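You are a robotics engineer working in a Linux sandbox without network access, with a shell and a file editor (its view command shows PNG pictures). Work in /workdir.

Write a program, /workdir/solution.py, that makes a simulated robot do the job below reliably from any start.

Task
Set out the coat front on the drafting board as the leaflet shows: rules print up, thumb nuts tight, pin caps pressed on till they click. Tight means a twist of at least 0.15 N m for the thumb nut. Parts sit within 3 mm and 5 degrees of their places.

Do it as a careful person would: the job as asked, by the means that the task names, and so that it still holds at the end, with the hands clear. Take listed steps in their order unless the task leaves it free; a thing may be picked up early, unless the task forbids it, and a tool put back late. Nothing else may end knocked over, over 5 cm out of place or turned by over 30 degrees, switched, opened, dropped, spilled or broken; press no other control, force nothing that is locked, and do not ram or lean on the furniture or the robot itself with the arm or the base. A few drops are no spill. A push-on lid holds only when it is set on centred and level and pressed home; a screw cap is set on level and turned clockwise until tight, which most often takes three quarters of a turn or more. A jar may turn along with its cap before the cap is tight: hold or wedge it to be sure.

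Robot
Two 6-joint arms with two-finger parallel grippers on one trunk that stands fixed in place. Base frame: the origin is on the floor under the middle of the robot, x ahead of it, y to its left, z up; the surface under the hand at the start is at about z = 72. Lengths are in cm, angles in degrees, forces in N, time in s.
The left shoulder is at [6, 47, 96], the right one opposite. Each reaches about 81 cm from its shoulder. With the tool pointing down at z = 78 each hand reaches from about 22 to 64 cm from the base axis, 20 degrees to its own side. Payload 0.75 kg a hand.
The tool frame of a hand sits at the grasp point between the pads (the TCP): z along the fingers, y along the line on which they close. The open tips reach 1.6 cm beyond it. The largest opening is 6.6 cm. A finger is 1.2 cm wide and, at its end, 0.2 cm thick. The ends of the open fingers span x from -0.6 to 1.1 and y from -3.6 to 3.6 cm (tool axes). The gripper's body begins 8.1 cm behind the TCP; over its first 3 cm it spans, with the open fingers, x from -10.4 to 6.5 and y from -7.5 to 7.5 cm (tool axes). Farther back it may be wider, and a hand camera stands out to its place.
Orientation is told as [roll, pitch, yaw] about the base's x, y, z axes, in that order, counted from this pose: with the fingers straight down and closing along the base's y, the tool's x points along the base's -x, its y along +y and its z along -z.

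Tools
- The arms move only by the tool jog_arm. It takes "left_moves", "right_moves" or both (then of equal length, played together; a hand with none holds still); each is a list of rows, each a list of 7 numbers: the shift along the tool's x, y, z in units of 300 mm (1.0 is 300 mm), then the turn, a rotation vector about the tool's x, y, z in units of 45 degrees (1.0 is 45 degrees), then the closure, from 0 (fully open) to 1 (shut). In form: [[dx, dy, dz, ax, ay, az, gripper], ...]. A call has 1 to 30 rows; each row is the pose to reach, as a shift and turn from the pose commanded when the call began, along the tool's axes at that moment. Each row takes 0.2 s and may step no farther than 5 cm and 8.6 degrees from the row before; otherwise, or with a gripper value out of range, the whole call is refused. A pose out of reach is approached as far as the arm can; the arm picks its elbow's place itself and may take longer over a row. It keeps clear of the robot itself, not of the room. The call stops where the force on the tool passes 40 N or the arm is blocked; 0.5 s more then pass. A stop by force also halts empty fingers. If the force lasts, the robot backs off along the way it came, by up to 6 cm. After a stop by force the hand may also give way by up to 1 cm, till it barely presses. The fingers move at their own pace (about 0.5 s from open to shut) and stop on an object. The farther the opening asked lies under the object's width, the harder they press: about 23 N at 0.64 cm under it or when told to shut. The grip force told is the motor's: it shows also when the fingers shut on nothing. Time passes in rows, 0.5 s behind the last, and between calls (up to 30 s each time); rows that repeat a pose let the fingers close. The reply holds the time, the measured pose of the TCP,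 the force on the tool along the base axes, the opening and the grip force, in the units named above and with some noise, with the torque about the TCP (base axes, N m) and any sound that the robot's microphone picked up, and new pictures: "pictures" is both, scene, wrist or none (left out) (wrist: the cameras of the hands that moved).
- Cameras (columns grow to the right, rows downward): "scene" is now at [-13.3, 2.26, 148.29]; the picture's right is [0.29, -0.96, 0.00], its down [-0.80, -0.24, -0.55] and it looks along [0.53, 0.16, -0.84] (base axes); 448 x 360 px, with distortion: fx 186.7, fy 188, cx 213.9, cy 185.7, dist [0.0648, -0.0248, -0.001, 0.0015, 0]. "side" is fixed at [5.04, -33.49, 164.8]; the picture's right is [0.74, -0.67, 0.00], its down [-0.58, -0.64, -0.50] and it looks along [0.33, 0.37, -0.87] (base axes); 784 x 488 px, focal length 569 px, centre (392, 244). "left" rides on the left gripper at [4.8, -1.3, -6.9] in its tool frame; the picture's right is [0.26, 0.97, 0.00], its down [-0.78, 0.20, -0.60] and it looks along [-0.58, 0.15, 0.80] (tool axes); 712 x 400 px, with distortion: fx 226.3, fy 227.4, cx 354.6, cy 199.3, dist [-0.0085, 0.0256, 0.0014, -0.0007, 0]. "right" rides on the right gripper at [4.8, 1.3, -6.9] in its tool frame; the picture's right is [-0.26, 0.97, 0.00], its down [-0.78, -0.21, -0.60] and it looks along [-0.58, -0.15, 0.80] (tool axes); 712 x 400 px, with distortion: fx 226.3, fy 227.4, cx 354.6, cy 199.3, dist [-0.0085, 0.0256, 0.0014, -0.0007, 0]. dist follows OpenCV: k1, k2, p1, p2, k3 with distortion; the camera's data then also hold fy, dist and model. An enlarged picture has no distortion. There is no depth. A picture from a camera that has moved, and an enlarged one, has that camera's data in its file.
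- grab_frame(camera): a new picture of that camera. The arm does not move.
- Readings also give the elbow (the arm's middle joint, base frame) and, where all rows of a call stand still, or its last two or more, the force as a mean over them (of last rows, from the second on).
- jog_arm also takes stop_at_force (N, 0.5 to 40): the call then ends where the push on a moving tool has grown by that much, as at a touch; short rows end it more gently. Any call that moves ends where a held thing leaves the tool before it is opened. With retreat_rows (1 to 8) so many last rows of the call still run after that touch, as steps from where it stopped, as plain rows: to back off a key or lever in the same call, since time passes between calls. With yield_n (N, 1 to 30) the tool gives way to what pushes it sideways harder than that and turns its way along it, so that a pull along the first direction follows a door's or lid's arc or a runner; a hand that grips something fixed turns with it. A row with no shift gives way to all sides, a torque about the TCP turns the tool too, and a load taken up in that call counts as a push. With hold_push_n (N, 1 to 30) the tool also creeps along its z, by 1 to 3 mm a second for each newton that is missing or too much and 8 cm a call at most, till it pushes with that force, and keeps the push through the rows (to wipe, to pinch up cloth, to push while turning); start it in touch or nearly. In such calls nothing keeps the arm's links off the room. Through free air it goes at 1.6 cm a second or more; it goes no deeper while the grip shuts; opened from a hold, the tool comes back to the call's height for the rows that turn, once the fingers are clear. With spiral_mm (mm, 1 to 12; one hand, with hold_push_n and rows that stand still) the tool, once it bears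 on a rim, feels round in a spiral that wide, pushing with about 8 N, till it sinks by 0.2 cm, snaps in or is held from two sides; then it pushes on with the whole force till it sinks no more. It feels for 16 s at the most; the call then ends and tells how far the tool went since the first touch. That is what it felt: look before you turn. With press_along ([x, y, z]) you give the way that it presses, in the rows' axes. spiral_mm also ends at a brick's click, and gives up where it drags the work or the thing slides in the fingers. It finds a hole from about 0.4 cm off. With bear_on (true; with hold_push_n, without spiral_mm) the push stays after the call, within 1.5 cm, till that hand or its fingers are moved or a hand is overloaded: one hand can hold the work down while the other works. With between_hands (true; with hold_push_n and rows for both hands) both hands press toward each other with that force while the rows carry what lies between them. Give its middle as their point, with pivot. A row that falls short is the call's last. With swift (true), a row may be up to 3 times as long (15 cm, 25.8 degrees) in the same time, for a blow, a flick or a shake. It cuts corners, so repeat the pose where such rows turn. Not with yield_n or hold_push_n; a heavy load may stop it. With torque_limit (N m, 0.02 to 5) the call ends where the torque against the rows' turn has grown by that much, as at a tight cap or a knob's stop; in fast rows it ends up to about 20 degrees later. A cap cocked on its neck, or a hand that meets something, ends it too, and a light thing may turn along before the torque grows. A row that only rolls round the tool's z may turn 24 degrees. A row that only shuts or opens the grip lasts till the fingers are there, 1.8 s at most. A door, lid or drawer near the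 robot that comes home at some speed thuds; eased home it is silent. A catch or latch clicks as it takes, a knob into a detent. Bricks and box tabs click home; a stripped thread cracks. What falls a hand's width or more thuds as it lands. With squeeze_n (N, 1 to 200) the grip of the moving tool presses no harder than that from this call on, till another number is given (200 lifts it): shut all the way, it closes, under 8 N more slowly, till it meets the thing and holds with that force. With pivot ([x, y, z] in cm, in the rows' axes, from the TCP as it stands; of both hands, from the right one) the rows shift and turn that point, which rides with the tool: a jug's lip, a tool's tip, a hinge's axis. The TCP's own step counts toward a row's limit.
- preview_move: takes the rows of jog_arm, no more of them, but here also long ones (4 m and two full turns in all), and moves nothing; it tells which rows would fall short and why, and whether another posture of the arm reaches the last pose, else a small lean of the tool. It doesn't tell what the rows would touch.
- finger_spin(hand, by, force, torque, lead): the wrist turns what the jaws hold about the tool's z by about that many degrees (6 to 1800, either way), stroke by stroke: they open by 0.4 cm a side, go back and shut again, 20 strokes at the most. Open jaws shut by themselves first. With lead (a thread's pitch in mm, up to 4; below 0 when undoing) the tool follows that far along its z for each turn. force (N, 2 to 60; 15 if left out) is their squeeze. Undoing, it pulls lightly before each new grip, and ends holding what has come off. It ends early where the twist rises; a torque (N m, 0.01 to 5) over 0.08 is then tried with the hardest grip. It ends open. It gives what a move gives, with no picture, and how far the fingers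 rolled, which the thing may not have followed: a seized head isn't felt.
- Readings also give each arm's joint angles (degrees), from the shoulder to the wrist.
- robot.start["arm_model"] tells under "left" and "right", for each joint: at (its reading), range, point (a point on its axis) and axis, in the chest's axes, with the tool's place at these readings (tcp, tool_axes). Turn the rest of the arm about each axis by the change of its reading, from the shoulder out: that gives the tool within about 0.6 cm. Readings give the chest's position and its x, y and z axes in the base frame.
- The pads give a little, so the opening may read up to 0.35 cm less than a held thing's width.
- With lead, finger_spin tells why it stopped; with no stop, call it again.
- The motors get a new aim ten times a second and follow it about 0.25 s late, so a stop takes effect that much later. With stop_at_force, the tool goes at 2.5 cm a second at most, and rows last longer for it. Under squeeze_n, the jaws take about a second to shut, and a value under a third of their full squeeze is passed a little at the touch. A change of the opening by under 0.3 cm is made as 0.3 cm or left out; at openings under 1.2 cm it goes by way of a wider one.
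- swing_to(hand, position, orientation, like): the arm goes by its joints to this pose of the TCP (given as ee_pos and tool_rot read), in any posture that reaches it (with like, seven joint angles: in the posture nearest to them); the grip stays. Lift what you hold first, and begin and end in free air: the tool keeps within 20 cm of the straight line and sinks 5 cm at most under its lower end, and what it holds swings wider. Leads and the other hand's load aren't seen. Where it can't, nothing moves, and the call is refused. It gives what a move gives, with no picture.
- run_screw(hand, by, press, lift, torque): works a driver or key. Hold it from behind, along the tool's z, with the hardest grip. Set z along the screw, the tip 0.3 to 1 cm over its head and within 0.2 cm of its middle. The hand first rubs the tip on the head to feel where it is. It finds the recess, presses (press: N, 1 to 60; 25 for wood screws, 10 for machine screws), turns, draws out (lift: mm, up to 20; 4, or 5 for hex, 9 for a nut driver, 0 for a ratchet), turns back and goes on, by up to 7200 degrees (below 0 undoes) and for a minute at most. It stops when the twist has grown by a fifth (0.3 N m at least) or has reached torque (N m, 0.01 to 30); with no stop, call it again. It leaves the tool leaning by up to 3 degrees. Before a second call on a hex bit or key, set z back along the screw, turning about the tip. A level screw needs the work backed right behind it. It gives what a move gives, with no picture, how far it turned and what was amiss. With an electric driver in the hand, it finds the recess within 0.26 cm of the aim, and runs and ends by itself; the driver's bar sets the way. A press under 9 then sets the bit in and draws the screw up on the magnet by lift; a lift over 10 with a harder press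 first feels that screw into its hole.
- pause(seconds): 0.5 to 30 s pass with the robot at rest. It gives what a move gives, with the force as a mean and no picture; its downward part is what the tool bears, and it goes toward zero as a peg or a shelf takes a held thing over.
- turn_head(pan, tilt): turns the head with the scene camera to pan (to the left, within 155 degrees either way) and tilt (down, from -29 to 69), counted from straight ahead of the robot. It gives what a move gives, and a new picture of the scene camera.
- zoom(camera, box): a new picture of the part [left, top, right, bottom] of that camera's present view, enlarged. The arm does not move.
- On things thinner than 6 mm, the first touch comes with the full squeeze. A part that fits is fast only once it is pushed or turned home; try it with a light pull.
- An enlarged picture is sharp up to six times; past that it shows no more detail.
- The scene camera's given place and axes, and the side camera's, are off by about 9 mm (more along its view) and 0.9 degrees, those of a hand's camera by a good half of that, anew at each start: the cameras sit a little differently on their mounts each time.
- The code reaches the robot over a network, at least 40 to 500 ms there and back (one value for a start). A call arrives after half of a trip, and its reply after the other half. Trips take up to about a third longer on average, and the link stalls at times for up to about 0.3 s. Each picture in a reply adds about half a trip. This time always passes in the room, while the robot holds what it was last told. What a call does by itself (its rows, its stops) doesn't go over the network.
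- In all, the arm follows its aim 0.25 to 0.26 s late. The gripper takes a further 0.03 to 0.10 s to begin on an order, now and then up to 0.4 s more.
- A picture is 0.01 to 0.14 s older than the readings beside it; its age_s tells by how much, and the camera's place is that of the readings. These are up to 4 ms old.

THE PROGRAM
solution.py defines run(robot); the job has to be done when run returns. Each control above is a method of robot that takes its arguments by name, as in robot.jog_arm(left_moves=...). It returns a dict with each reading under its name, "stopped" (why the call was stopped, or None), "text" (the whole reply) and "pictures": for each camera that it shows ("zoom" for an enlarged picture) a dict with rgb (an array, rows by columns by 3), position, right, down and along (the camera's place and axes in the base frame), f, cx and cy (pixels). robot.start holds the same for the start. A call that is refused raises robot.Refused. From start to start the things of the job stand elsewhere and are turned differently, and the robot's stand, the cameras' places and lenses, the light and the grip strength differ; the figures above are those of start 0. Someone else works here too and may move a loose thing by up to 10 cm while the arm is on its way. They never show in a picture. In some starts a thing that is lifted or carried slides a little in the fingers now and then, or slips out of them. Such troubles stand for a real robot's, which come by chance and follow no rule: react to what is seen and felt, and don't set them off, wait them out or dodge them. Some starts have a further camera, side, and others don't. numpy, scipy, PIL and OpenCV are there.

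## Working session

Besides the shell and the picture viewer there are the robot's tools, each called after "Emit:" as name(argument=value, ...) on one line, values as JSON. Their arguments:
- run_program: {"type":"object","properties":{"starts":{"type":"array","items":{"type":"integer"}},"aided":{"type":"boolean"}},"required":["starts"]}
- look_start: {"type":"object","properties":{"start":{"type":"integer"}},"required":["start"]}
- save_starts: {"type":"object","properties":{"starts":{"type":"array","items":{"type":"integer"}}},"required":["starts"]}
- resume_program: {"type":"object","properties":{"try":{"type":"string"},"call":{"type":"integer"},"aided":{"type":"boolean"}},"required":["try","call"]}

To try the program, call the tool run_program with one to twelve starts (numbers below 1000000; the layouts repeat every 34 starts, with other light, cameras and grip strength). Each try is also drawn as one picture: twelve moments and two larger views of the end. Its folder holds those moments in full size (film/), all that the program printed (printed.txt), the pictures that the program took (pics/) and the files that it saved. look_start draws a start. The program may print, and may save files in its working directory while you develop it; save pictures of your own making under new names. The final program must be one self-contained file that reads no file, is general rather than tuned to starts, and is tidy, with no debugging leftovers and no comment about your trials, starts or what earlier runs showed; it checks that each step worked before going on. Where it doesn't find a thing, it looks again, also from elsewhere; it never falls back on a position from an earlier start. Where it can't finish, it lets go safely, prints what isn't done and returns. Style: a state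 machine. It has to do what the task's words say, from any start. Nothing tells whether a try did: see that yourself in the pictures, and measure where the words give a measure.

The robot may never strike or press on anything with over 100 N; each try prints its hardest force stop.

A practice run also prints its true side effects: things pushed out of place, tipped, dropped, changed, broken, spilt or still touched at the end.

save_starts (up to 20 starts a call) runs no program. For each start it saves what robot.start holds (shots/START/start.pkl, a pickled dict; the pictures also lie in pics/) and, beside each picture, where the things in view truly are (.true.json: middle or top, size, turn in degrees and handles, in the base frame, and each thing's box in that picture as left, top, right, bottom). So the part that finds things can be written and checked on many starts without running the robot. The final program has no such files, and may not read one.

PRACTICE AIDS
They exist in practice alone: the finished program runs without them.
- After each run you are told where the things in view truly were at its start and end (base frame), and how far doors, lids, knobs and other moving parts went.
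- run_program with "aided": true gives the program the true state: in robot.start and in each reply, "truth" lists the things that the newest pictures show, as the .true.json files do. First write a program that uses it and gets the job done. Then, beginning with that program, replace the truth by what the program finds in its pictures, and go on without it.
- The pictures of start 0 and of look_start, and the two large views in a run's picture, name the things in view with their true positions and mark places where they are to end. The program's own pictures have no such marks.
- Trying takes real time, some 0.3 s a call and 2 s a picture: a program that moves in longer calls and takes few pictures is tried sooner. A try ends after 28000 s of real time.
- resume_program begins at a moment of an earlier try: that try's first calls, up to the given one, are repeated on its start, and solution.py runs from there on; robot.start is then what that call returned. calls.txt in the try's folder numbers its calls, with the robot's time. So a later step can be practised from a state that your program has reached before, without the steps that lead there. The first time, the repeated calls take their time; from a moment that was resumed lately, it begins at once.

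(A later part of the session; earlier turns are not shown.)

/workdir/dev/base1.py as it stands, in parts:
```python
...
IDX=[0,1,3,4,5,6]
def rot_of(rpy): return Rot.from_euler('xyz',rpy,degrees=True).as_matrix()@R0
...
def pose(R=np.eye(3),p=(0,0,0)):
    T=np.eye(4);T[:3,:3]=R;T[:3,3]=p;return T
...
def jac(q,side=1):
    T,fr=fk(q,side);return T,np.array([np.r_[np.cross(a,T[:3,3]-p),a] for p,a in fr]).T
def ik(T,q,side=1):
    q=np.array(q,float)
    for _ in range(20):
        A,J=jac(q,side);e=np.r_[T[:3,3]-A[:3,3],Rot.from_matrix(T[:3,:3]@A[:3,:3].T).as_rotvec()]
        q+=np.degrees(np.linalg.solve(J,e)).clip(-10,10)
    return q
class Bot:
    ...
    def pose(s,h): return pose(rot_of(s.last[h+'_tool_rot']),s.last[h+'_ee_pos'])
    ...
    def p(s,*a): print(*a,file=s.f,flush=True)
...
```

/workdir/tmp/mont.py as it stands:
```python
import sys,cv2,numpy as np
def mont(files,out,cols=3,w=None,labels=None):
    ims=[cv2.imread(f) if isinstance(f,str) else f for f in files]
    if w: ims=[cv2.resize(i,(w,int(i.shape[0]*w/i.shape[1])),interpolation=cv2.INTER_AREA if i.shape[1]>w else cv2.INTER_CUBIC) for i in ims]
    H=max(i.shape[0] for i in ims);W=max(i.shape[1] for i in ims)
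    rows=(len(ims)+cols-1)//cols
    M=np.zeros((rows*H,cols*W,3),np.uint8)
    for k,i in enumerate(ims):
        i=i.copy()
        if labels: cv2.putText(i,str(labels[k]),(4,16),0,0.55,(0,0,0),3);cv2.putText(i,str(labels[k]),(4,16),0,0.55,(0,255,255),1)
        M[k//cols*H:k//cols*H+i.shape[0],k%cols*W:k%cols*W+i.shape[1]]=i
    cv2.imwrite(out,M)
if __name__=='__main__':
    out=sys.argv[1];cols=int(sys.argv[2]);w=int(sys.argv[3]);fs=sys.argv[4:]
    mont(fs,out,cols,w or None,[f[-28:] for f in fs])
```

View /workdir/runs/011_start15/film.png

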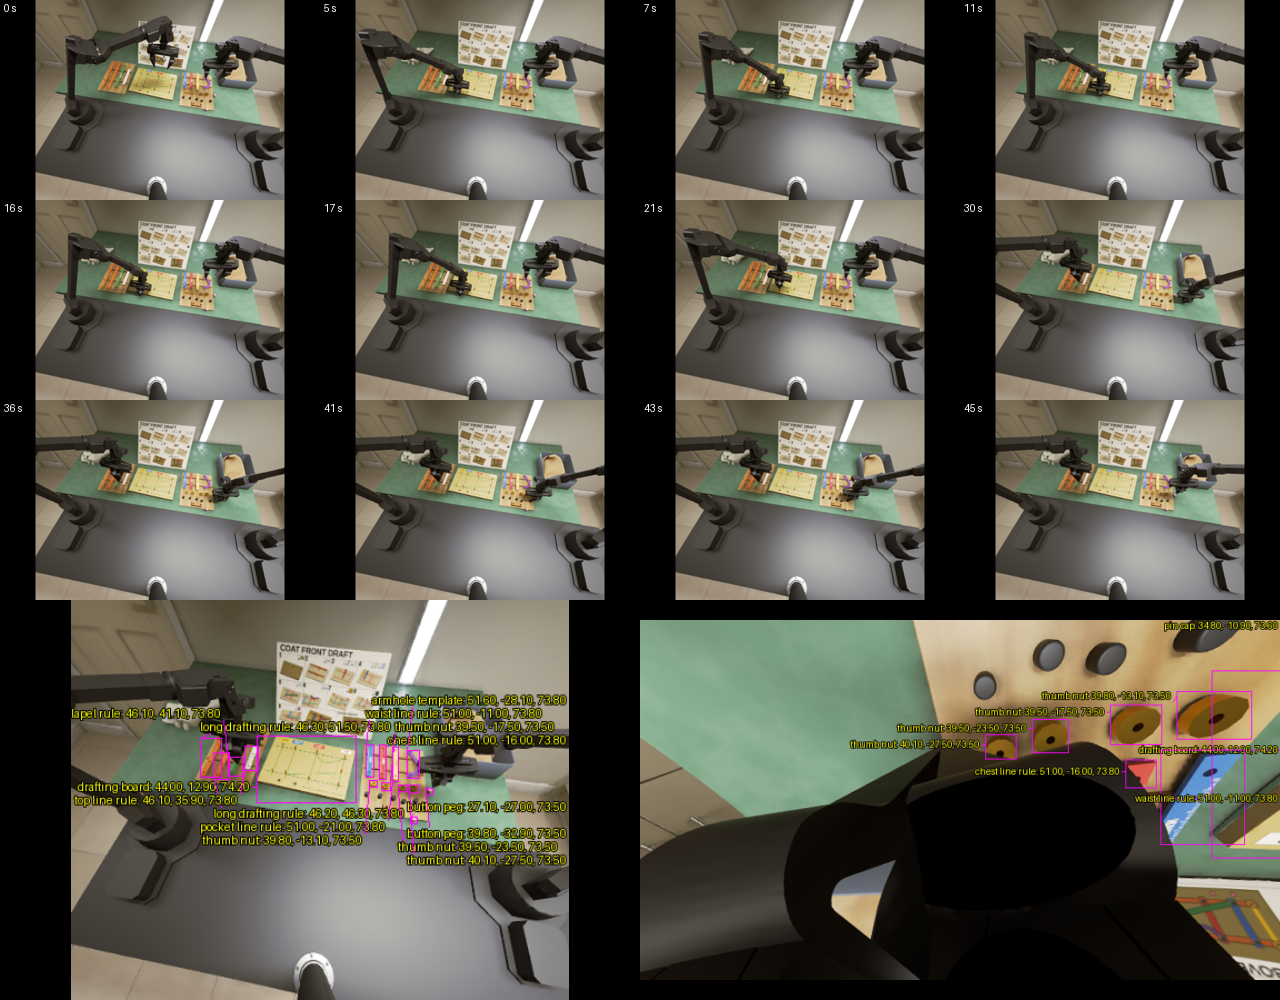

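```bash
cd /workdir; cat > tmp/lay.py <<'E'
import json,glob,numpy as np
def layout(s):
    seen={}
    for f in sorted(glob.glob(f'/workdir/shots/{s}/pics/*.true.json')):
        for t in json.load(open(f))['things']: seen[(t['name'],tuple(t['centre']))]=t
    return list(seen.values())
def need(p,side,z=77,lim=59.):
    d=np.hypot(p[0]-6,p[1]-47*side)
    for th in range(0,91):
        t=np.radians(th)
        if np.hypot(d-20*np.sin(t),z+20*np.cos(t)-96)<=lim: return th
    return 99
if __name__=='__main__':
  P=[(x,y) for x in (13.5,2.1,-7.1,-12.5) for y in (6.5,-6.5)]+[(13.5,-.4),(-2.5,-9.8),(-8.8,-9.8)]
  print('        topS*  topF*  chS    chF    waS    waF    poS*   poF*   topM   peg1   peg2')
  for s in range(34):
    b=[t for t in layout(s) if t['name']=='drafting board'][0]
    a=np.radians(b['yaw']);R=np.array([[np.cos(a),-np.sin(a)],[np.sin(a),np.cos(a)]])
    W=np.array(P)@R.T+b['centre'][:2]
    print('%2d %4d'%(s,b['yaw']),' '.join('%2d/%2d '%(need(w,1),need(w,-1)) for w in W),' max',max(min(need(w,1),need(w,-1)) for w in W))
E
python3 tmp/lay.py
```

```text
        topS*  topF*  chS    chF    waS    waF    poS*   poF*   topM   peg1   peg2
 0   85  0/99   0/99   0/28   0/50   0/ 3   4/22   0/ 0  15/ 9   0/99   4/41  15/23   max 15
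 1  -88 42/35  13/ 5  17/99   0/31   2/99   0/99   0/99   0/99  25/18   0/38   0/69   max 35
 2   -6  2/99  21/42   0/99   0/20   0/48   0/ 7   0/41   0/ 2  11/99   0/ 5   0/ 0   max 21
 3  -96 12/23   0/ 3   0/66   0/35   0/99   0/99   0/99   0/99   0/12   0/49   0/99   max 12
 4   84  0/99   9/99   0/58  21/99   2/26  35/59  12/12  47/39   0/99  37/99  50/68   max 50
 5 -175  0/ 0   0/18   0/ 5   0/37  15/25   0/69  26/39   1/99   0/ 2   0/65   0/99   max 26
 6  -92  0/16   0/ 0   0/50   0/28   0/99   0/99   0/99   0/99   0/ 5   0/40   0/99   max 0
 7  -90  0/30   0/ 9   0/99   0/42   0/99   0/99   0/99   0/99   0/18   0/58   0/99   max 0
 8   -2  2/99  16/99   0/99   0/99   0/99   0/45   0/99   0/36   8/99   0/42   0/31   max 16
 9    4  3/99  24/99   0/99   0/45   0/99   0/24   0/58   0/15  13/99   0/25   0/13   max 24
10  -91  4/45   0/19   0/99   0/59   0/99   0/99   0/99   0/99   0/29   0/99   0/99   max 4
11 -178  0/ 0   0/28   0/11   0/48  10/30   0/99  21/44   0/99   0/11   0/99   0/99   max 21
12    7  2/99  25/99   0/99   1/39   0/59   0/18   0/44   0/ 8  13/99   0/20   0/ 7   max 25
13  -88  0/31   0/ 9   0/99   0/43   0/99   0/99   0/99   0/99   0/18   0/58   0/99   max 0
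14  -91 18/ 8   0/ 0   0/35   0/14   0/99   0/41   0/99   0/99   5/ 0   0/22   0/42   max 8
15  -94 17/13   0/ 0   0/44   0/22   0/99   0/54   0/99   0/99   3/ 1   0/31   0/57   max 13
16  -95  4/43   0/20   0/99   0/65   0/99   0/99   0/99   0/99   0/29   0/99   0/99   max 4
17  -93  0/28   0/ 9   0/99   0/44   0/99   0/99   0/99   0/99   0/17   0/62   0/99   max 0
18  -90 15/ 7   0/ 0   0/34   0/13   0/99   0/40   0/99   0/73   3/ 0   0/21   0/41   max 7
19  -91 61/20  24/ 0  28/47   0/17  11/99   0/43   4/99   0/99  37/ 5   0/23   0/42   max 28
20  -88 11/ 8   0/ 0   0/35   0/13   0/99   0/40   0/99   0/72   0/ 0   0/21   0/41   max 8
21  -88  0/24   0/ 3   0/65   0/34   0/99   0/99   0/99   0/99   0/12   0/46   0/99   max 0
22  -93  6/49   0/23   0/99   0/99   0/99   0/99   0/99   0/99   0/33   0/99   0/99   max 6
23  -85 18/13   0/ 0   0/39   0/13   0/99   0/39   0/99   0/64   6/ 0   0/20   0/39   max 13
24  -88  4/37   0/12   0/99   0/44   0/99   0/99   0/99   0/99   0/22   0/59   0/99   max 4
25   -2  0/99  12/73   0/99   0/34   0/99   0/19   0/59   0/13   3/99   0/17   0/ 8   max 12
26  -97  0/24   0/ 9   0/99   0/45   0/99   0/99   0/99   0/99   0/15   0/70   0/99   max 0
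27  -90 24/23   0/ 0   2/57   0/26   0/99   0/62   0/99   0/99  10/ 9   0/35   0/63   max 23
28  -91  8/21   0/ 0   0/56   0/29   0/99   0/99   0/99   0/99   0/ 8   0/39   0/99   max 8
29   87  0/99   0/99   0/22   0/43   0/ 0   2/17   0/ 0  13/ 5   0/99   1/35  13/19   max 13
30  -90  5/36   0/12   0/99   0/45   0/99   0/99   0/99   0/99   0/22   0/61   0/99   max 5
31  -90  0/29   0/ 8   0/99   0/41   0/99   0/99   0/99   0/99   0/17   0/55   0/99   max 0
32  177  0/ 0   0/17   0/ 0   0/31  16/13   0/50  28/24   5/99   0/ 1   0/52   0/99   max 24
33  -90 41/38  11/ 8  17/99   0/37   4/99   0/99   0/99   0/99  23/21   0/45   0/99   max 38
```

```bash
cd /workdir; cat dev/fr0.py; python3 - <<'E'
import sys,pickle; sys.path.insert(0,'dev')
from base1 import *
for d in ('008_start7','009_start7'):
    L=pickle.load(open(f'runs/{d}/log.pkl','rb'))
    print(d,len(L),[ (t,sum(1 for l in L if l[5]==t)) for t in dict.fromkeys(l[5] for l in L)] if len(L[0])>5 else '')
L=pickle.load(open(f'runs/009_start7/log.pkl','rb'))
for l in L[:45]:
    r=l[2];q=np.array(r['left_joint angles'])[IDX];T=pose(rot_of(r['left_tool_rot']),r['left_ee_pos']);q=ik(T,q)
    qc=ik(l[4]['left'],q);_,J=jac(q);J[:3]/=100
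    tau=-J.T@np.r_[r['left_contact_force'],r['left_ft_torque']]
    print(l[0][:5],l[5],len(l[1].get('left_moves',[])),'q',q,'lead',qc-q,'tau',tau)
E
```

```text
import sys; sys.path.insert(0,'dev')
from kin0 import *
def jac(q,side=1):
    T,fr=fk(q,side);return T,np.array([np.r_[np.cross(a,T[:3,3]-p),a] for p,a in fr]).T
def ik(T,q,side=1):
    q=np.array(q,float)
    for _ in range(20):
        A,J=jac(q,side);e=np.r_[T[:3,3]-A[:3,3],Rot.from_matrix(T[:3,:3]@A[:3,:3].T).as_rotvec()]
        q+=np.degrees(np.linalg.solve(J,e)).clip(-10,10)
    return q
if __name__=='__main__':
  for s in (0,7):
    log=pickle.load(open(f'runs/007_start{s}/log.pkl','rb'));st=pickle.load(open(f'shots/{s}/start.pkl','rb'))
    Ds=[];D=np.eye(4);rs=[]
    for n,k,r,p,t in log:
        if 'left_moves' in k:
            row=np.array(k['left_moves'][-1]);D=D@exp6(np.r_[row[:3]*30,np.radians(row[3:6]*45)]);Ds.append(D);rs.append(r)
    Q=np.array([ik(pose(rot_of(r['left_tool_rot']),r['left_ee_pos']),np.array(r['left_joint angles'])[IDX]) for r in rs])
    Qr=np.array([np.array(r['left_joint angles'])[IDX] for r in rs]); print('ik-read',(Q-Qr).mean(0),(Q-Qr).std(0))
    C0=pose(rot_of([0,0,0]),st['left_ee_pos'])
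    def E(x,idx): return np.array([ik(C0@exp6(x)@Ds[i],Q[i])-Q[i] for i in idx])
    TAU=np.array([jac(q)[1].T@np.r_[np.array(r['left_contact_force'])/100,r['left_ft_torque']] for q,r in zip(Q,rs)])
    idx=range(0,54,2)
    def res(x):
        e=E(x,idx);return np.concatenate([e[:,j]-np.polyval(np.polyfit(TAU[idx,j],e[:,j],1),TAU[idx,j]) for j in range(6)])
    x=least_squares(res,np.zeros(6)).x;print('C0',(C0@exp6(x))[:3,3],np.degrees(x[3:]),st['left_ee_pos'],st['left_tool_rot'])
    e=E(x,range(len(Q)))
    for j in range(6):
        c=np.polyfit(TAU[:,j],e[:,j],1);print(j,'deg/Nm,bias',c,'res',np.std(e[:,j]-np.polyval(c,TAU[:,j])).round(2))
    for i in list(range(1,20))+list(range(55,76 if s else 95)): print(i,'dq',(Q[i]-Q[i-1]).round(2),'e',e[i].round(2),'tau',TAU[i].round(2))
008_start7 291 [('', 3), (0, 48), (1, 48), (2, 48), (3, 48), (4, 48), (5, 48)]
009_start7 61 [('', 61)]
swing  0 q [50.18  7.3  82.12 -0.02 92.   49.97] lead [-0.03 -0.04  0.07  0.05 -0.25 -0.03] tau [ 0.1  -0.55 -1.21 -0.01 -0.53  0.07]
swing  0 q [39.36 37.34 82.21 -0.04 61.52 39.37] lead [-0.15 -0.49 -0.23  0.04 -0.34 -0.17] tau [ 0.06  0.88 -0.26 -0.1  -0.59 -0.14]
pause  0 q [39.38 37.38 82.24 -0.11 61.37 39.43] lead [-0.17 -0.53 -0.27  0.11 -0.19 -0.22] tau [-0.31  0.99 -0.26 -0.22 -0.63 -0.11]
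pause  0 q [39.34 37.43 82.18 -0.04 61.45 39.36] lead [-0.14 -0.58 -0.21  0.04 -0.27 -0.15] tau [-0.51  1.03 -0.35 -0.28 -0.75 -0.1 ]
pause  0 q [39.34 37.43 82.2  -0.04 61.42 39.35] lead [-0.13 -0.58 -0.23  0.04 -0.25 -0.14] tau [-0.1   0.53 -0.81 -0.12 -0.9  -0.1 ]
pause  0 q [39.34 37.45 82.21 -0.04 61.4  39.35] lead [-0.13 -0.6  -0.24  0.04 -0.22 -0.14] tau [ 0.26  1.21 -0.19 -0.02 -0.67 -0.12]
pause  0 q [39.33 37.49 82.19 -0.04 61.38 39.34] lead [-0.12 -0.63 -0.22  0.04 -0.21 -0.14] tau [-0.26  0.37 -0.52 -0.23 -0.59 -0.1 ]
pause  0 q [39.34 37.49 82.23 -0.04 61.34 39.35] lead [-0.13 -0.64 -0.25  0.04 -0.17 -0.14] tau [-0.34  0.68 -0.45 -0.22 -0.65 -0.11]
pause  0 q [39.36 37.53 82.18 -0.13 61.42 39.41] lead [-0.15 -0.68 -0.21  0.13 -0.24 -0.21] tau [ 0.13  0.67 -0.31 -0.06 -0.53 -0.12]
pause  0 q [39.35 37.53 82.2  -0.13 61.39 39.41] lead [-0.14 -0.68 -0.23  0.13 -0.22 -0.2 ] tau [-0.    0.56 -0.58 -0.14 -0.68 -0.12]
pause  0 q [39.3  37.59 82.28 -0.06 61.33 39.23] lead [-0.1  -0.74 -0.31  0.06 -0.16 -0.02] tau [-0.71  0.18 -0.26 -0.33 -0.32 -0.06]
jog_a  1 q [39.29 37.58 82.3  -0.06 61.32 39.22] lead [-0.09 -0.73 -0.33  0.06 -0.15 -0.01] tau [-0.53  0.63 -0.04 -0.27 -0.32 -0.1 ]
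jog_a  1 q [39.33 37.63 82.23 -0.15 61.4  39.29] lead [-0.12 -0.78 -0.26  0.15 -0.23 -0.08] tau [ 0.01  0.86  0.24 -0.08 -0.21 -0.08]
jog_a  1 q [39.33 37.64 82.23 -0.15 61.39 39.29] lead [-0.12 -0.79 -0.26  0.15 -0.22 -0.08] tau [-0.87  0.32 -0.26 -0.34 -0.35 -0.06]
jog_a  1 q [39.32 37.62 82.28 -0.15 61.37 39.29] lead [-0.12 -0.76 -0.31  0.15 -0.19 -0.08] tau [-0.64  0.43 -0.42 -0.31 -0.52 -0.08]
jog_a  1 q [39.32 37.63 82.28 -0.15 61.36 39.29] lead [-0.12 -0.77 -0.31  0.15 -0.18 -0.08] tau [ 0.12  0.49  0.05 -0.08 -0.18 -0.09]
jog_a  1 q [39.32 37.64 82.29 -0.15 61.34 39.29] lead [-0.12 -0.78 -0.32  0.15 -0.17 -0.08] tau [-0.39  0.83  0.25 -0.22 -0.18 -0.1 ]
jog_a  1 q [39.32 37.64 82.29 -0.15 61.34 39.29] lead [-0.12 -0.78 -0.32  0.15 -0.17 -0.08] tau [-0.17  0.35 -0.2  -0.14 -0.31 -0.04]
jog_a  1 q [39.32 37.65 82.29 -0.15 61.33 39.29] lead [-0.12 -0.79 -0.32  0.15 -0.15 -0.08] tau [ 0.23  0.42  0.01  0.02 -0.21 -0.06]
jog_a  16 q [39.29 37.71 82.29 -0.07 61.35 39.22] lead [-0.08 -0.86 -0.31  0.07 -0.17 -0.01] tau [ 0.06  0.47 -0.13 -0.05 -0.33 -0.07]
jog_a  16 q [39.28 37.72 82.31 -0.08 61.31 39.21] lead [-0.07 -0.86 -0.34  0.08 -0.14 -0.  ] tau [ 0.01  0.23 -0.42 -0.03 -0.41 -0.05]
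jog_a  16 q [39.28 37.71 82.37 -0.08 61.27 39.21] lead [-0.07 -0.86 -0.39  0.08 -0.09  0.  ] tau [ 0.23  0.96  0.3   0.02 -0.2  -0.06]
jog_a  1 q [39.49 37.73 83.08 -0.42 59.23 39.2 ] lead [ 0.22 -0.46  0.24 -0.1  -0.63  0.15] tau [0.17 1.8  1.54 0.15 0.39 0.1 ]
jog_a  3 q [39.48 37.71 83.17 -0.2  60.81 39.26] lead [-0.27 -0.86 -1.2   0.2   0.37 -0.05] tau [-0.32 -0.82 -0.61 -0.04 -0.12  0.04]
jog_a  1 q [40.03 34.03 88.32 -2.46 60.11 41.09] lead [ 0.35 -1.93  0.12 -0.25 -0.02  0.58] tau [-0.08 -0.29  3.2   0.04  2.39  0.07]
jog_a  3 q [39.18 37.07 82.77  0.03 61.29 39.06] lead [ 0.03 -0.22 -0.8  -0.03 -0.12  0.15] tau [ 0.04 -0.19 -2.89 -0.03 -1.98 -0.11]
jog_a  1 q [37.96 41.44 71.28 -1.7  68.68 39.1 ] lead [-0.3  -0.69 -0.48  0.01 -0.17 -0.28] tau [ 0.09 -0.39 -3.14 -0.13 -2.37 -0.11]
jog_a  3 q [38.94 39.03 81.82 -0.11 61.42 39.08] lead [ 0.26 -2.17  0.16  0.11 -0.25  0.13] tau [-0.   -0.59  3.47  0.08  2.76  0.07]
jog_a  1 q [37.86 34.93 88.63  1.2  56.43 36.7 ] lead [-0.14 -2.07  0.35  0.21 -0.6  -0.35] tau [-0.18 -0.49  3.18 -0.08  2.38 -0.06]
jog_a  3 q [39.12 37.14 82.72  0.17 61.44 38.83] lead [ 0.09 -0.28 -0.75 -0.17 -0.26  0.38] tau [-0.19 -0.52 -3.16 -0.05 -2.08  0.07]
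jog_a  1 q [40.98 35.99 84.34 -1.98 62.1  41.52] lead [-0.16 -1.89  0.3   0.03 -0.4  -0.16] tau [ 0.2  -0.2   3.2   0.14  2.5   0.07]
jog_a  3 q [39.66 37.12 82.85 -0.23 61.5  39.87] lead [-0.45 -0.26 -0.88  0.23 -0.33 -0.66] tau [-0.57 -1.01 -3.71 -0.21 -2.4  -0.07]
jog_a  1 q [38.39 39.22 78.5   0.88 63.45 37.69] lead [-0.38 -0.3  -0.89  0.2  -0.24 -0.77] tau [-0.21 -0.84 -3.62 -0.09 -2.37 -0.07]
jog_a  3 q [39.1  38.79 82.05  0.   61.22 39.18] lead [ 0.11 -1.93 -0.08 -0.   -0.05  0.03] tau [ 0.2  -0.24  3.65  0.11  2.72  0.09]
jog_a  1 q [38.75 38.72 83.55  0.64 56.09 35.98] lead [-0.37 -1.12 -0.33  0.25 -0.19 -0.7 ] tau [-0.29  0.59  1.79 -0.18  1.03 -0.1 ]
jog_a  18 q [39.1  38.62 82.98 -0.2  60.87 39.38] lead [ 0.1  -1.77 -1.01  0.2   0.31 -0.17] tau [ 0.15 -2.41 -1.27  0.06  0.08  0.07]
jog_a  1 q [39.15 36.75 86.87  1.3  60.78 35.81] lead [ 0.04 -2.02 -0.02 -0.04 -0.03 -0.63] tau [ 0.12 -0.22  3.45  0.03  2.6  -0.04]
jog_a  26 q [39.19 37.37 82.73 -0.08 61.24 38.92] lead [ 0.02 -0.51 -0.76  0.08 -0.07  0.29] tau [ 0.2  -0.71 -3.05  0.05 -1.91  0.05]
jog_a  1 q [39.88 34.38 91.32 -1.79 57.7  39.63] lead [ 0.26 -1.75 -0.27 -0.11 -0.04  0.41] tau [ 0.19 -0.2   2.94  0.13  2.06  0.1 ]
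jog_a  30 q [39.54 36.77 83.9  -0.11 60.95 39.28] lead [-0.23 -0.44 -0.81 -0.11 -0.21  0.  ] tau [-0.27 -0.66 -3.1  -0.13 -2.09 -0.06]
jog_a  6 q [39.47 37.51 82.71 -0.09 61.27 39.2 ] lead [-0.26 -0.66 -0.74  0.09 -0.09  0.01] tau [-0.33 -0.57 -3.17 -0.1  -2.04 -0.06]
jog_a  1 q [37.46 38.28 82.38 -0.33 58.03 38.93] lead [-0.05 -0.2  -1.26 -0.03  0.43 -0.19] tau [-0.22 -0.07 -2.3  -0.24 -1.68 -0.11]
jog_a  24 q [39.   38.34 82.37 -0.15 61.34 39.36] lead [ 0.2  -1.49 -0.4   0.15 -0.16 -0.15] tau [ 0.18 -0.95 -0.43  0.19  0.09  0.12]
jog_a  1 q [40.42 43.41 77.12 -0.27 61.66 40.83] lead [-0.03 -0.51 -0.96 -0.05  0.28  0.16] tau [ 0.34 -0.68 -3.32  0.22 -2.23  0.13]
jog_a  30 q [39.64 39.72 81.2  -0.03 61.56 39.52] lead [-0.32 -2.33  0.28 -0.   -0.34 -0.15] tau [ 0.13 -0.11  3.51  0.02  2.72 -0.07]
```

```bash
cd /workdir; ls runs/008_start7 | head; head -c 2500 runs/008_start7/out.txt; python3 - <<'E'
import sys,pickle; sys.path.insert(0,'dev')
from base1 import *
L=pickle.load(open(f'runs/008_start7/log.pkl','rb'))
qp=None
for l in L[3:33]+L[147:170]:
    r=l[2];q=np.array(r['left_joint angles'])[IDX];T=pose(rot_of(r['left_tool_rot']),r['left_ee_pos']);q=ik(T,q)
    qc=ik(l[4]['left'],q)
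    if qp is not None: print(l[5],len(l[1].get('left_moves',[])),'dqc',qc-qcp,'dq',q-qp,'lead',qc-q,r['time'])
    qp=q;qcp=qc
E
```

```text
calls.txt
film
film.png
log.pkl
out.txt
pics
printed.txt
solution.py
{'stopped': None, 'text': 'left hand would fall short: row 3 (row 3: the arm is stretched; short by 26.0 cm and 0.0 degrees; no clear posture reaches the last pose from here)', 'left hand would fall short': 'row 3 (row 3: the arm is stretched; short by 26.0 cm and 0.0 degrees; no clear posture reaches the last pose from here)', 'pictures': {}}
 t 2.0 [30.02, -39.95, 99.58] [-0.3, 0.8, 0.2] F [6.7, 2.5, 2.4] T [-0.11, 0.07, -0.06] op 6.59 0.1 
 t 3.5 [43.71, 16.1, 81.61] [0.6, 0.6, 0.0] F [0.8, -0.8, 3.2] T [0.03, 0.05, 0.14] op 6.59 0.0 
time: 3.5
left_ee_pos: [43.71, 16.1, 81.61]
left_tool_rot: [0.6, 0.6, 0.0]
left_contact_force: [0.8, -0.8, 3.2]
left_ft_torque: [0.03, 0.05, 0.14]
left_opening: 6.59
left_grasp_force: 0.0
left_joint angles: [39.3, 37.2, 0.0, 82.1, 0.0, 61.6, 39.3]
left_elbow: [23.7, 32.5, 116.3]
right_ee_pos: [29.97, -39.96, 99.54]
right_tool_rot: [-0.3, 0.8, 0.2]
right_contact_force: [6.5, 2.8, 1.9]
right_ft_torque: [-0.1, 0.11, -0.06]
right_opening: 6.59
right_grasp_force: 0.0
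right_joint angles: [16.4, -18.6, 0.0, 121.7, 0.0, 77.8, 16.2]
right_elbow: [2.19, -48.1, 126.3]
chest position: [0.01, 0.0, 95.99]
chest axes: [[1.0, 0.0, 0.0], [0.0, 1.0, 0.0], [0.0, 0.0, 1.0]]
head pan, tilt: [15.5, 51.8]
0 1 dqc [ 0.1  0.  -0.   0.  -0.   0. ] dq [ 0.03  0.03 -0.02 -0.09  0.05  0.07] lead [ 0.07 -0.64 -0.13  0.11 -0.22 -0.18] 5.3
0 1 dqc [ 0.1 -0.   0.  -0.   0.   0. ] dq [ 0.    0.01  0.   -0.   -0.01  0.  ] lead [ 0.17 -0.65 -0.13  0.11 -0.21 -0.18] 6.3
0 1 dqc [ 0.1  0.  -0.   0.   0.  -0. ] dq [ 0.05 -0.02  0.06  0.   -0.04  0.05] lead [ 0.22 -0.62 -0.19  0.11 -0.17 -0.23] 7.2
0 1 dqc [ 0.1 -0.   0.  -0.   0.  -0. ] dq [ 0.06  0.04 -0.06  0.1  -0.18 -0.09] lead [ 0.27 -0.67 -0.13  0.01  0.02 -0.13] 8.1
0 1 dqc [ 0.1  0.  -0.   0.  -0.   0. ] dq [ 0.03  0.02  0.07  0.   -0.09  0.03] lead [ 0.34 -0.69 -0.2   0.01  0.11 -0.16] 9.0
0 1 dqc [ 0.1 -0.   0.  -0.  -0.   0. ] dq [ 0.13 -0.01  0.09  0.   -0.08  0.03] lead [ 0.31 -0.67 -0.29  0.01  0.19 -0.19] 9.9
0 1 dqc [ 0.1  0.  -0.   0.   0.   0. ] dq [ 0.01 -0.01  0.08  0.   -0.07  0.01] lead [ 0.4  -0.67 -0.38  0.01  0.26 -0.2 ] 10.9
0 1 dqc [ 0.1  0.  -0.  -0.   0.   0. ] dq [ 0.22  0.01  0.01 -0.03  0.26 -0.07] lead [ 0.28 -0.67 -0.39  0.04  0.   -0.13] 11.8
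0 1 dqc [ 0.1 -0.   0.   0.   0.  -0. ] dq [ 0.08 -0.01  0.02 -0.   -0.01 -0.02] lead [ 0.3  -0.66 -0.41  0.04  0.01 -0.12] 12.7
0 1 dqc [ 0.1  0.  -0.   0.   0.   0. ] dq [ 0.15  0.03 -0.03 -0.01  0.14  0.06] lead [ 0.25 -0.69 -0.38  0.05 -0.13 -0.17] 13.6
0 1 dqc [ 0.1  0.   0.  -0.  -0.  -0. ] dq [ 0.03 -0.01  0.   -0.02  0.15  0.03] lead [ 0.32 -0.68 -0.39  0.07 -0.28 -0.21] 14.5
0 1 dqc [-0.1 -0.   0.  -0.   0.   0. ] dq [-0.02  0.02 -0.04  0.09 -0.04 -0.06] lead [ 0.24 -0.7  -0.35 -0.02 -0.24 -0.14] 15.4
0 1 dqc [-0.1  0.   0.   0.  -0.   0. ] dq [ 0.01  0.02 -0.02 -0.   -0.   -0.09] lead [ 0.13 -0.72 -0.33 -0.02 -0.23 -0.05] 16.4
0 1 dqc [-0.1  0.  -0.   0.  -0.  -0. ] dq [ 0.    0.02 -0.05  0.    0.02  0.  ] lead [ 0.03 -0.74 -0.28 -0.02 -0.25 -0.06] 17.3
0 1 dqc [-0.1 -0.   0.  -0.   0.   0. ] dq [ 0.   0.  -0.  -0.   0.  -0.1] lead [-0.07 -0.74 -0.28 -0.01 -0.25  0.04] 18.2
0 1 dqc [-0.1  0.  -0.  -0.   0.  -0. ] dq [ 0.02 -0.03  0.06 -0.07 -0.11  0.05] lead [-0.19 -0.71 -0.35  0.06 -0.15 -0.01] 19.2
0 1 dqc [-0.1 -0.   0.  -0.  -0.   0. ] dq [-0.06  0.04 -0.05  0.07  0.09 -0.1 ] lead [-0.23 -0.75 -0.3  -0.01 -0.24  0.08] 20.1
0 1 dqc [-0.1  0.  -0.  -0.   0.  -0. ] dq [-0.02  0.03 -0.05 -0.01  0.16  0.08] lead [-0.31 -0.77 -0.25  0.   -0.4   0.  ] 21.0
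0 1 dqc [-0.1  0.   0.   0.   0.   0. ] dq [-0.02  0.   -0.   -0.    0.   -0.02] lead [-0.39 -0.78 -0.24  0.   -0.4   0.02] 21.9
0 1 dqc [-0.1 -0.   0.  -0.   0.   0. ] dq [-0.03 -0.01 -0.01 -0.    0.02 -0.03] lead [-0.46 -0.77 -0.23  0.   -0.42  0.05] 22.8
0 1 dqc [-0.1  0.   0.   0.  -0.  -0. ] dq [-0.21  0.03 -0.08 -0.    0.05 -0.01] lead [-0.35 -0.8  -0.16  0.   -0.47  0.06] 23.7
0 1 dqc [-0.1 -0.   0.  -0.  -0.   0. ] dq [-0.05 -0.02  0.09 -0.13 -0.37  0.02] lead [-0.4  -0.78 -0.25  0.13 -0.09  0.04] 24.6
0 1 dqc [-0.1 -0.   0.   0.   0.   0. ] dq [-0.12  0.04 -0.04  0.07  0.07  0.04] lead [-0.38 -0.83 -0.21  0.06 -0.17 -0.01] 25.6
0 1 dqc [-0.1  0.  -0.  -0.  -0.   0. ] dq [-0.19  0.   -0.03  0.    0.03  0.01] lead [-0.29 -0.83 -0.18  0.06 -0.19 -0.01] 26.5
0 1 dqc [-0.1  0.  -0.  -0.   0.   0. ] dq [-0.01  0.01  0.19  0.   -0.19  0.08] lead [-0.38 -0.84 -0.37  0.06  0.   -0.1 ] 27.4
0 1 dqc [-0.1  0.  -0.  -0.   0.  -0. ] dq [-0.13 -0.02  0.03 -0.   -0.02 -0.03] lead [-0.35 -0.82 -0.4   0.06  0.02 -0.07] 28.3
0 1 dqc [-0.1 -0.   0.   0.   0.   0. ] dq [-0.11  0.   -0.01 -0.    0.   -0.01] lead [-0.34 -0.82 -0.39  0.06  0.01 -0.06] 29.2
0 1 dqc [-0.1  0.  -0.  -0.  -0.   0. ] dq [-0.16 -0.04  0.06  0.09 -0.08 -0.1 ] lead [-0.29 -0.78 -0.45 -0.03  0.09  0.03] 30.1
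0 1 dqc [-0.1  0.  -0.  -0.   0.  -0. ] dq [-0.13  0.07 -0.11  0.07  0.12  0.04] lead [-0.26 -0.85 -0.34 -0.1  -0.03 -0.  ] 31.1
3 1 dqc [ 0.6  0.   0.   0.1 -0.   0. ] dq [ 0.35  0.05  0.06 -0.25 -0.06  0.17] lead [-0.01 -0.9  -0.4   0.24  0.04 -0.17] 137.8
3 1 dqc [ 0.  -0.   0.   0.1  0.   0. ] dq [ 0.02  0.06 -0.12  0.06  0.29  0.08] lead [-0.02 -0.96 -0.28  0.28 -0.25 -0.25] 138.7
3 1 dqc [-0.   0.  -0.   0.1  0.  -0. ] dq [-0.01  0.01  0.03  0.35 -0.29 -0.08] lead [-0.01 -0.97 -0.3   0.03  0.04 -0.17] 139.6
3 1 dqc [ 0.   0.   0.   0.1 -0.   0. ] dq [-0.01 -0.04  0.08  0.09 -0.1  -0.06] lead [ 0.   -0.92 -0.38  0.04  0.14 -0.12] 140.5
3 1 dqc [ 0.  -0.  -0.   0.1  0.  -0. ] dq [-0.   -0.01  0.05  0.   -0.03 -0.  ] lead [ 0.   -0.91 -0.43  0.14  0.17 -0.11] 141.4
3 1 dqc [ 0.   0.   0.   0.1 -0.   0. ] dq [-0.    0.01  0.    0.   -0.01 -0.  ] lead [ 0.   -0.92 -0.43  0.24  0.19 -0.11] 142.4
3 1 dqc [ 0.   0.  -0.   0.1  0.   0. ] dq [-0.02  0.03 -0.06  0.07  0.11 -0.05] lead [ 0.02 -0.95 -0.37  0.27  0.08 -0.06] 143.3
3 1 dqc [-0.  -0.   0.   0.1  0.  -0. ] dq [ 0.03 -0.03  0.11  0.   -0.07  0.13] lead [-0.01 -0.92 -0.48  0.37  0.15 -0.19] 144.2
3 1 dqc [ 0.   0.   0.   0.1 -0.   0. ] dq [ 0.01  0.02 -0.08  0.41  0.02  0.01] lead [-0.02 -0.94 -0.4   0.05  0.13 -0.2 ] 145.2
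3 1 dqc [ 0.  -0.   0.   0.1  0.   0. ] dq [-0.01  0.06 -0.11  0.13  0.35 -0.08] lead [-0.01 -1.   -0.29  0.02 -0.21 -0.12] 146.1
3 1 dqc [-0.   0.  -0.   0.1  0.  -0. ] dq [0. 0. 0. 0. 0. 0.] lead [-0.01 -1.   -0.29  0.12 -0.21 -0.12] 147.0
3 1 dqc [-0.   0.  -0.   0.1  0.  -0. ] dq [-0.03 -0.04  0.07  0.09 -0.1  -0.07] lead [ 0.02 -0.96 -0.36  0.14 -0.12 -0.05] 147.9
3 1 dqc [ 0.  -0.   0.  -0.1 -0.   0. ] dq [-0.01  0.01 -0.03 -0.    0.01 -0.01] lead [ 0.03 -0.98 -0.33  0.04 -0.13 -0.04] 148.8
3 1 dqc [-0.   0.  -0.  -0.1  0.  -0. ] dq [ 0.  0.  0.  0. -0.  0.] lead [ 0.03 -0.98 -0.33 -0.06 -0.13 -0.04] 149.8
3 1 dqc [ 0.   0.   0.  -0.1 -0.   0. ] dq [0. 0. 0. 0. 0. 0.] lead [ 0.03 -0.98 -0.33 -0.16 -0.13 -0.04] 150.7
3 1 dqc [ 0.  -0.   0.  -0.1  0.   0. ] dq [-0.01  0.01 -0.03 -0.    0.01 -0.01] lead [ 0.04 -0.99 -0.31 -0.26 -0.14 -0.04] 151.7
3 1 dqc [-0.   0.  -0.  -0.1  0.  -0. ] dq [ 0.02 -0.01  0.02 -0.16 -0.02 -0.01] lead [ 0.02 -0.98 -0.33 -0.2  -0.12 -0.03] 152.6
3 1 dqc [ 0.  -0.  -0.  -0.1  0.   0. ] dq [ 0.03 -0.04  0.09 -0.07 -0.13  0.06] lead [-0.   -0.94 -0.42 -0.23  0.01 -0.09] 153.5
3 1 dqc [-0.   0.  -0.  -0.1  0.  -0. ] dq [ 0.  0. -0.  0.  0.  0.] lead [-0.   -0.94 -0.42 -0.33  0.01 -0.09] 154.4
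3 1 dqc [ 0.   0.   0.  -0.1 -0.   0. ] dq [-0.    0.07 -0.11 -0.    0.04 -0.1 ] lead [ 0.   -1.01 -0.31 -0.43 -0.03  0.01] 155.4
3 1 dqc [ 0.  -0.  -0.  -0.1  0.   0. ] dq [-0.01 -0.01  0.02 -0.   -0.01 -0.01] lead [ 0.01 -1.   -0.33 -0.53 -0.02  0.02] 156.3
3 1 dqc [-0.   0.   0.  -0.1 -0.  -0. ] dq [-0.   -0.01  0.05  0.   -0.03 -0.  ] lead [ 0.01 -0.99 -0.38 -0.63  0.01  0.02] 157.3
3 1 dqc [ 0.   0.   0.  -0.1 -0.   0. ] dq [-0.03  0.03 -0.02 -0.91 -0.02 -0.09] lead [ 0.04 -1.02 -0.36  0.18  0.03  0.11] 158.2
```

```bash
cd /workdir; sed -n '/^def run/,$p' runs/010_start1/solution.py; ls runs/010_start1/pics | grep png | tr '\n' ' '; python3 -c "
import json
for f in ['000_left','000_scene']:
    print(json.load(open('runs/010_start1/pics/'+f+'.json')))
import glob
print(json.load(open(sorted(glob.glob('runs/010_start1/pics/*zoom.json'))[0])))
"
```

```text
def run(robot):
    b=Bot(robot)
    L='left';Rr='right'
    sd=robot.start['pictures']['side']
    def zoom(P,z,cam='side',c=sd):
        d=np.array(P)-c['position'];u=c['f']*d@c['right']/(d@c['along'])+c['cx'];v=c['f']*d@c['down']/(d@c['along'])+c['cy']
        H,W=c['rgb'].shape[:2];u=np.clip(u,W/2/z,W-W/2/z);v=np.clip(v,H/2/z,H-H/2/z)
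        b.call('zoom',camera=cam,box=[int(u-W/2/z),int(v-H/2/z),int(u+W/2/z),int(v+H/2/z)])
    b.p(sd['position'],sd['along'])
    b.swing(Rr,pose(down(0),(30,-50,110)))
    for P in ((36,-27,74),(42,-20,74),(47,0,75),(58,0,75)): zoom(P,6)
    d=np.array([40,0,88])-sd['position'];y0=np.degrees(np.arctan2(d[1],d[0]))
    for yaw,g in ((y0-90,.7),(y0,.7)):
        b.swing(L,pose(down(yaw),(40,5,86)));b.go(L,b.C[L],grip=g,hold=3);b.show(L)
        zoom((40,5,94),2);zoom((40,5,85.5),6)
    b.swing(L,pose(down(0),(45,20,88)))
    b.go(L,pose(down(0,20),(52,20,84)),grip=0);c=b.go(L,b.C[L],pictures='wrist')['pictures']['left']
    zoom((70,8,78),3,'left',c)
    b.save()
000_left.png 000_right.png 000_scene.png 000_side.png 002_zoom.png 003_zoom.png 004_zoom.png 005_zoom.png 009_zoom.png 010_zoom.png 014_zoom.png 015_zoom.png 019_left.png 020_zoom.png {'position': [29.23, 8.61, 108.3], 'right': [-0.251, 0.9678, 0.0203], 'down': [0.7852, 0.1913, 0.589], 'along': [0.5661, 0.1638, -0.8079], 'f': 226.3, 'cx': 354.6, 'cy': 199.3, 'fy': 227.4, 'dist': [-0.0085, 0.0256, 0.0014, -0.0007, 0], 'model': 'radial', 'age_s': 0.049}
{'position': [-12.6, 1.13, 148.79], 'right': [0.1392, -0.9903, 0.0], 'down': [-0.7908, -0.1111, -0.602], 'along': [0.5961, 0.0838, -0.7985], 'f': 180.5, 'cx': 213.9, 'cy': 185.7, 'fy': 181.7, 'dist': [0.0648, -0.0248, -0.001, 0.0015, 0], 'model': 'radial', 'age_s': 0.037}
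{'position': [24.57, -76.67, 112.93], 'right': [0.9681, -0.2505, 0.0], 'down': [-0.0894, -0.3455, -0.9341], 'along': [0.234, 0.9043, -0.3569], 'f': 3630.2, 'cx': 475.3, 'cy': -827.2, 'age_s': 0.103}
```

```bash
cd /workdir; p=runs/010_start1/pics; python3 tmp/mont.py tmp/m1.png 2 784 $p/009_zoom.png $p/010_zoom.png $p/014_zoom.png $p/015_zoom.png; cat runs/010_start1/out.txt
```

```text
[ 24.57 -76.67 112.93] [ 0.23  0.9  -0.36]
 t 7.8 [39.53, 5.35, 85.02] [1.1, 1.0, -11.4] F [-10.2, 11.6, -0.2] T [-0.08, -0.01, 0.0] op 2.03 0.1 
 t 13.0 [39.56, 5.26, 85.03] [1.1, -0.8, 77.9] F [-5.6, 4.9, 0.6] T [-0.02, 0.08, -0.11] op 2.03 0.0 
```

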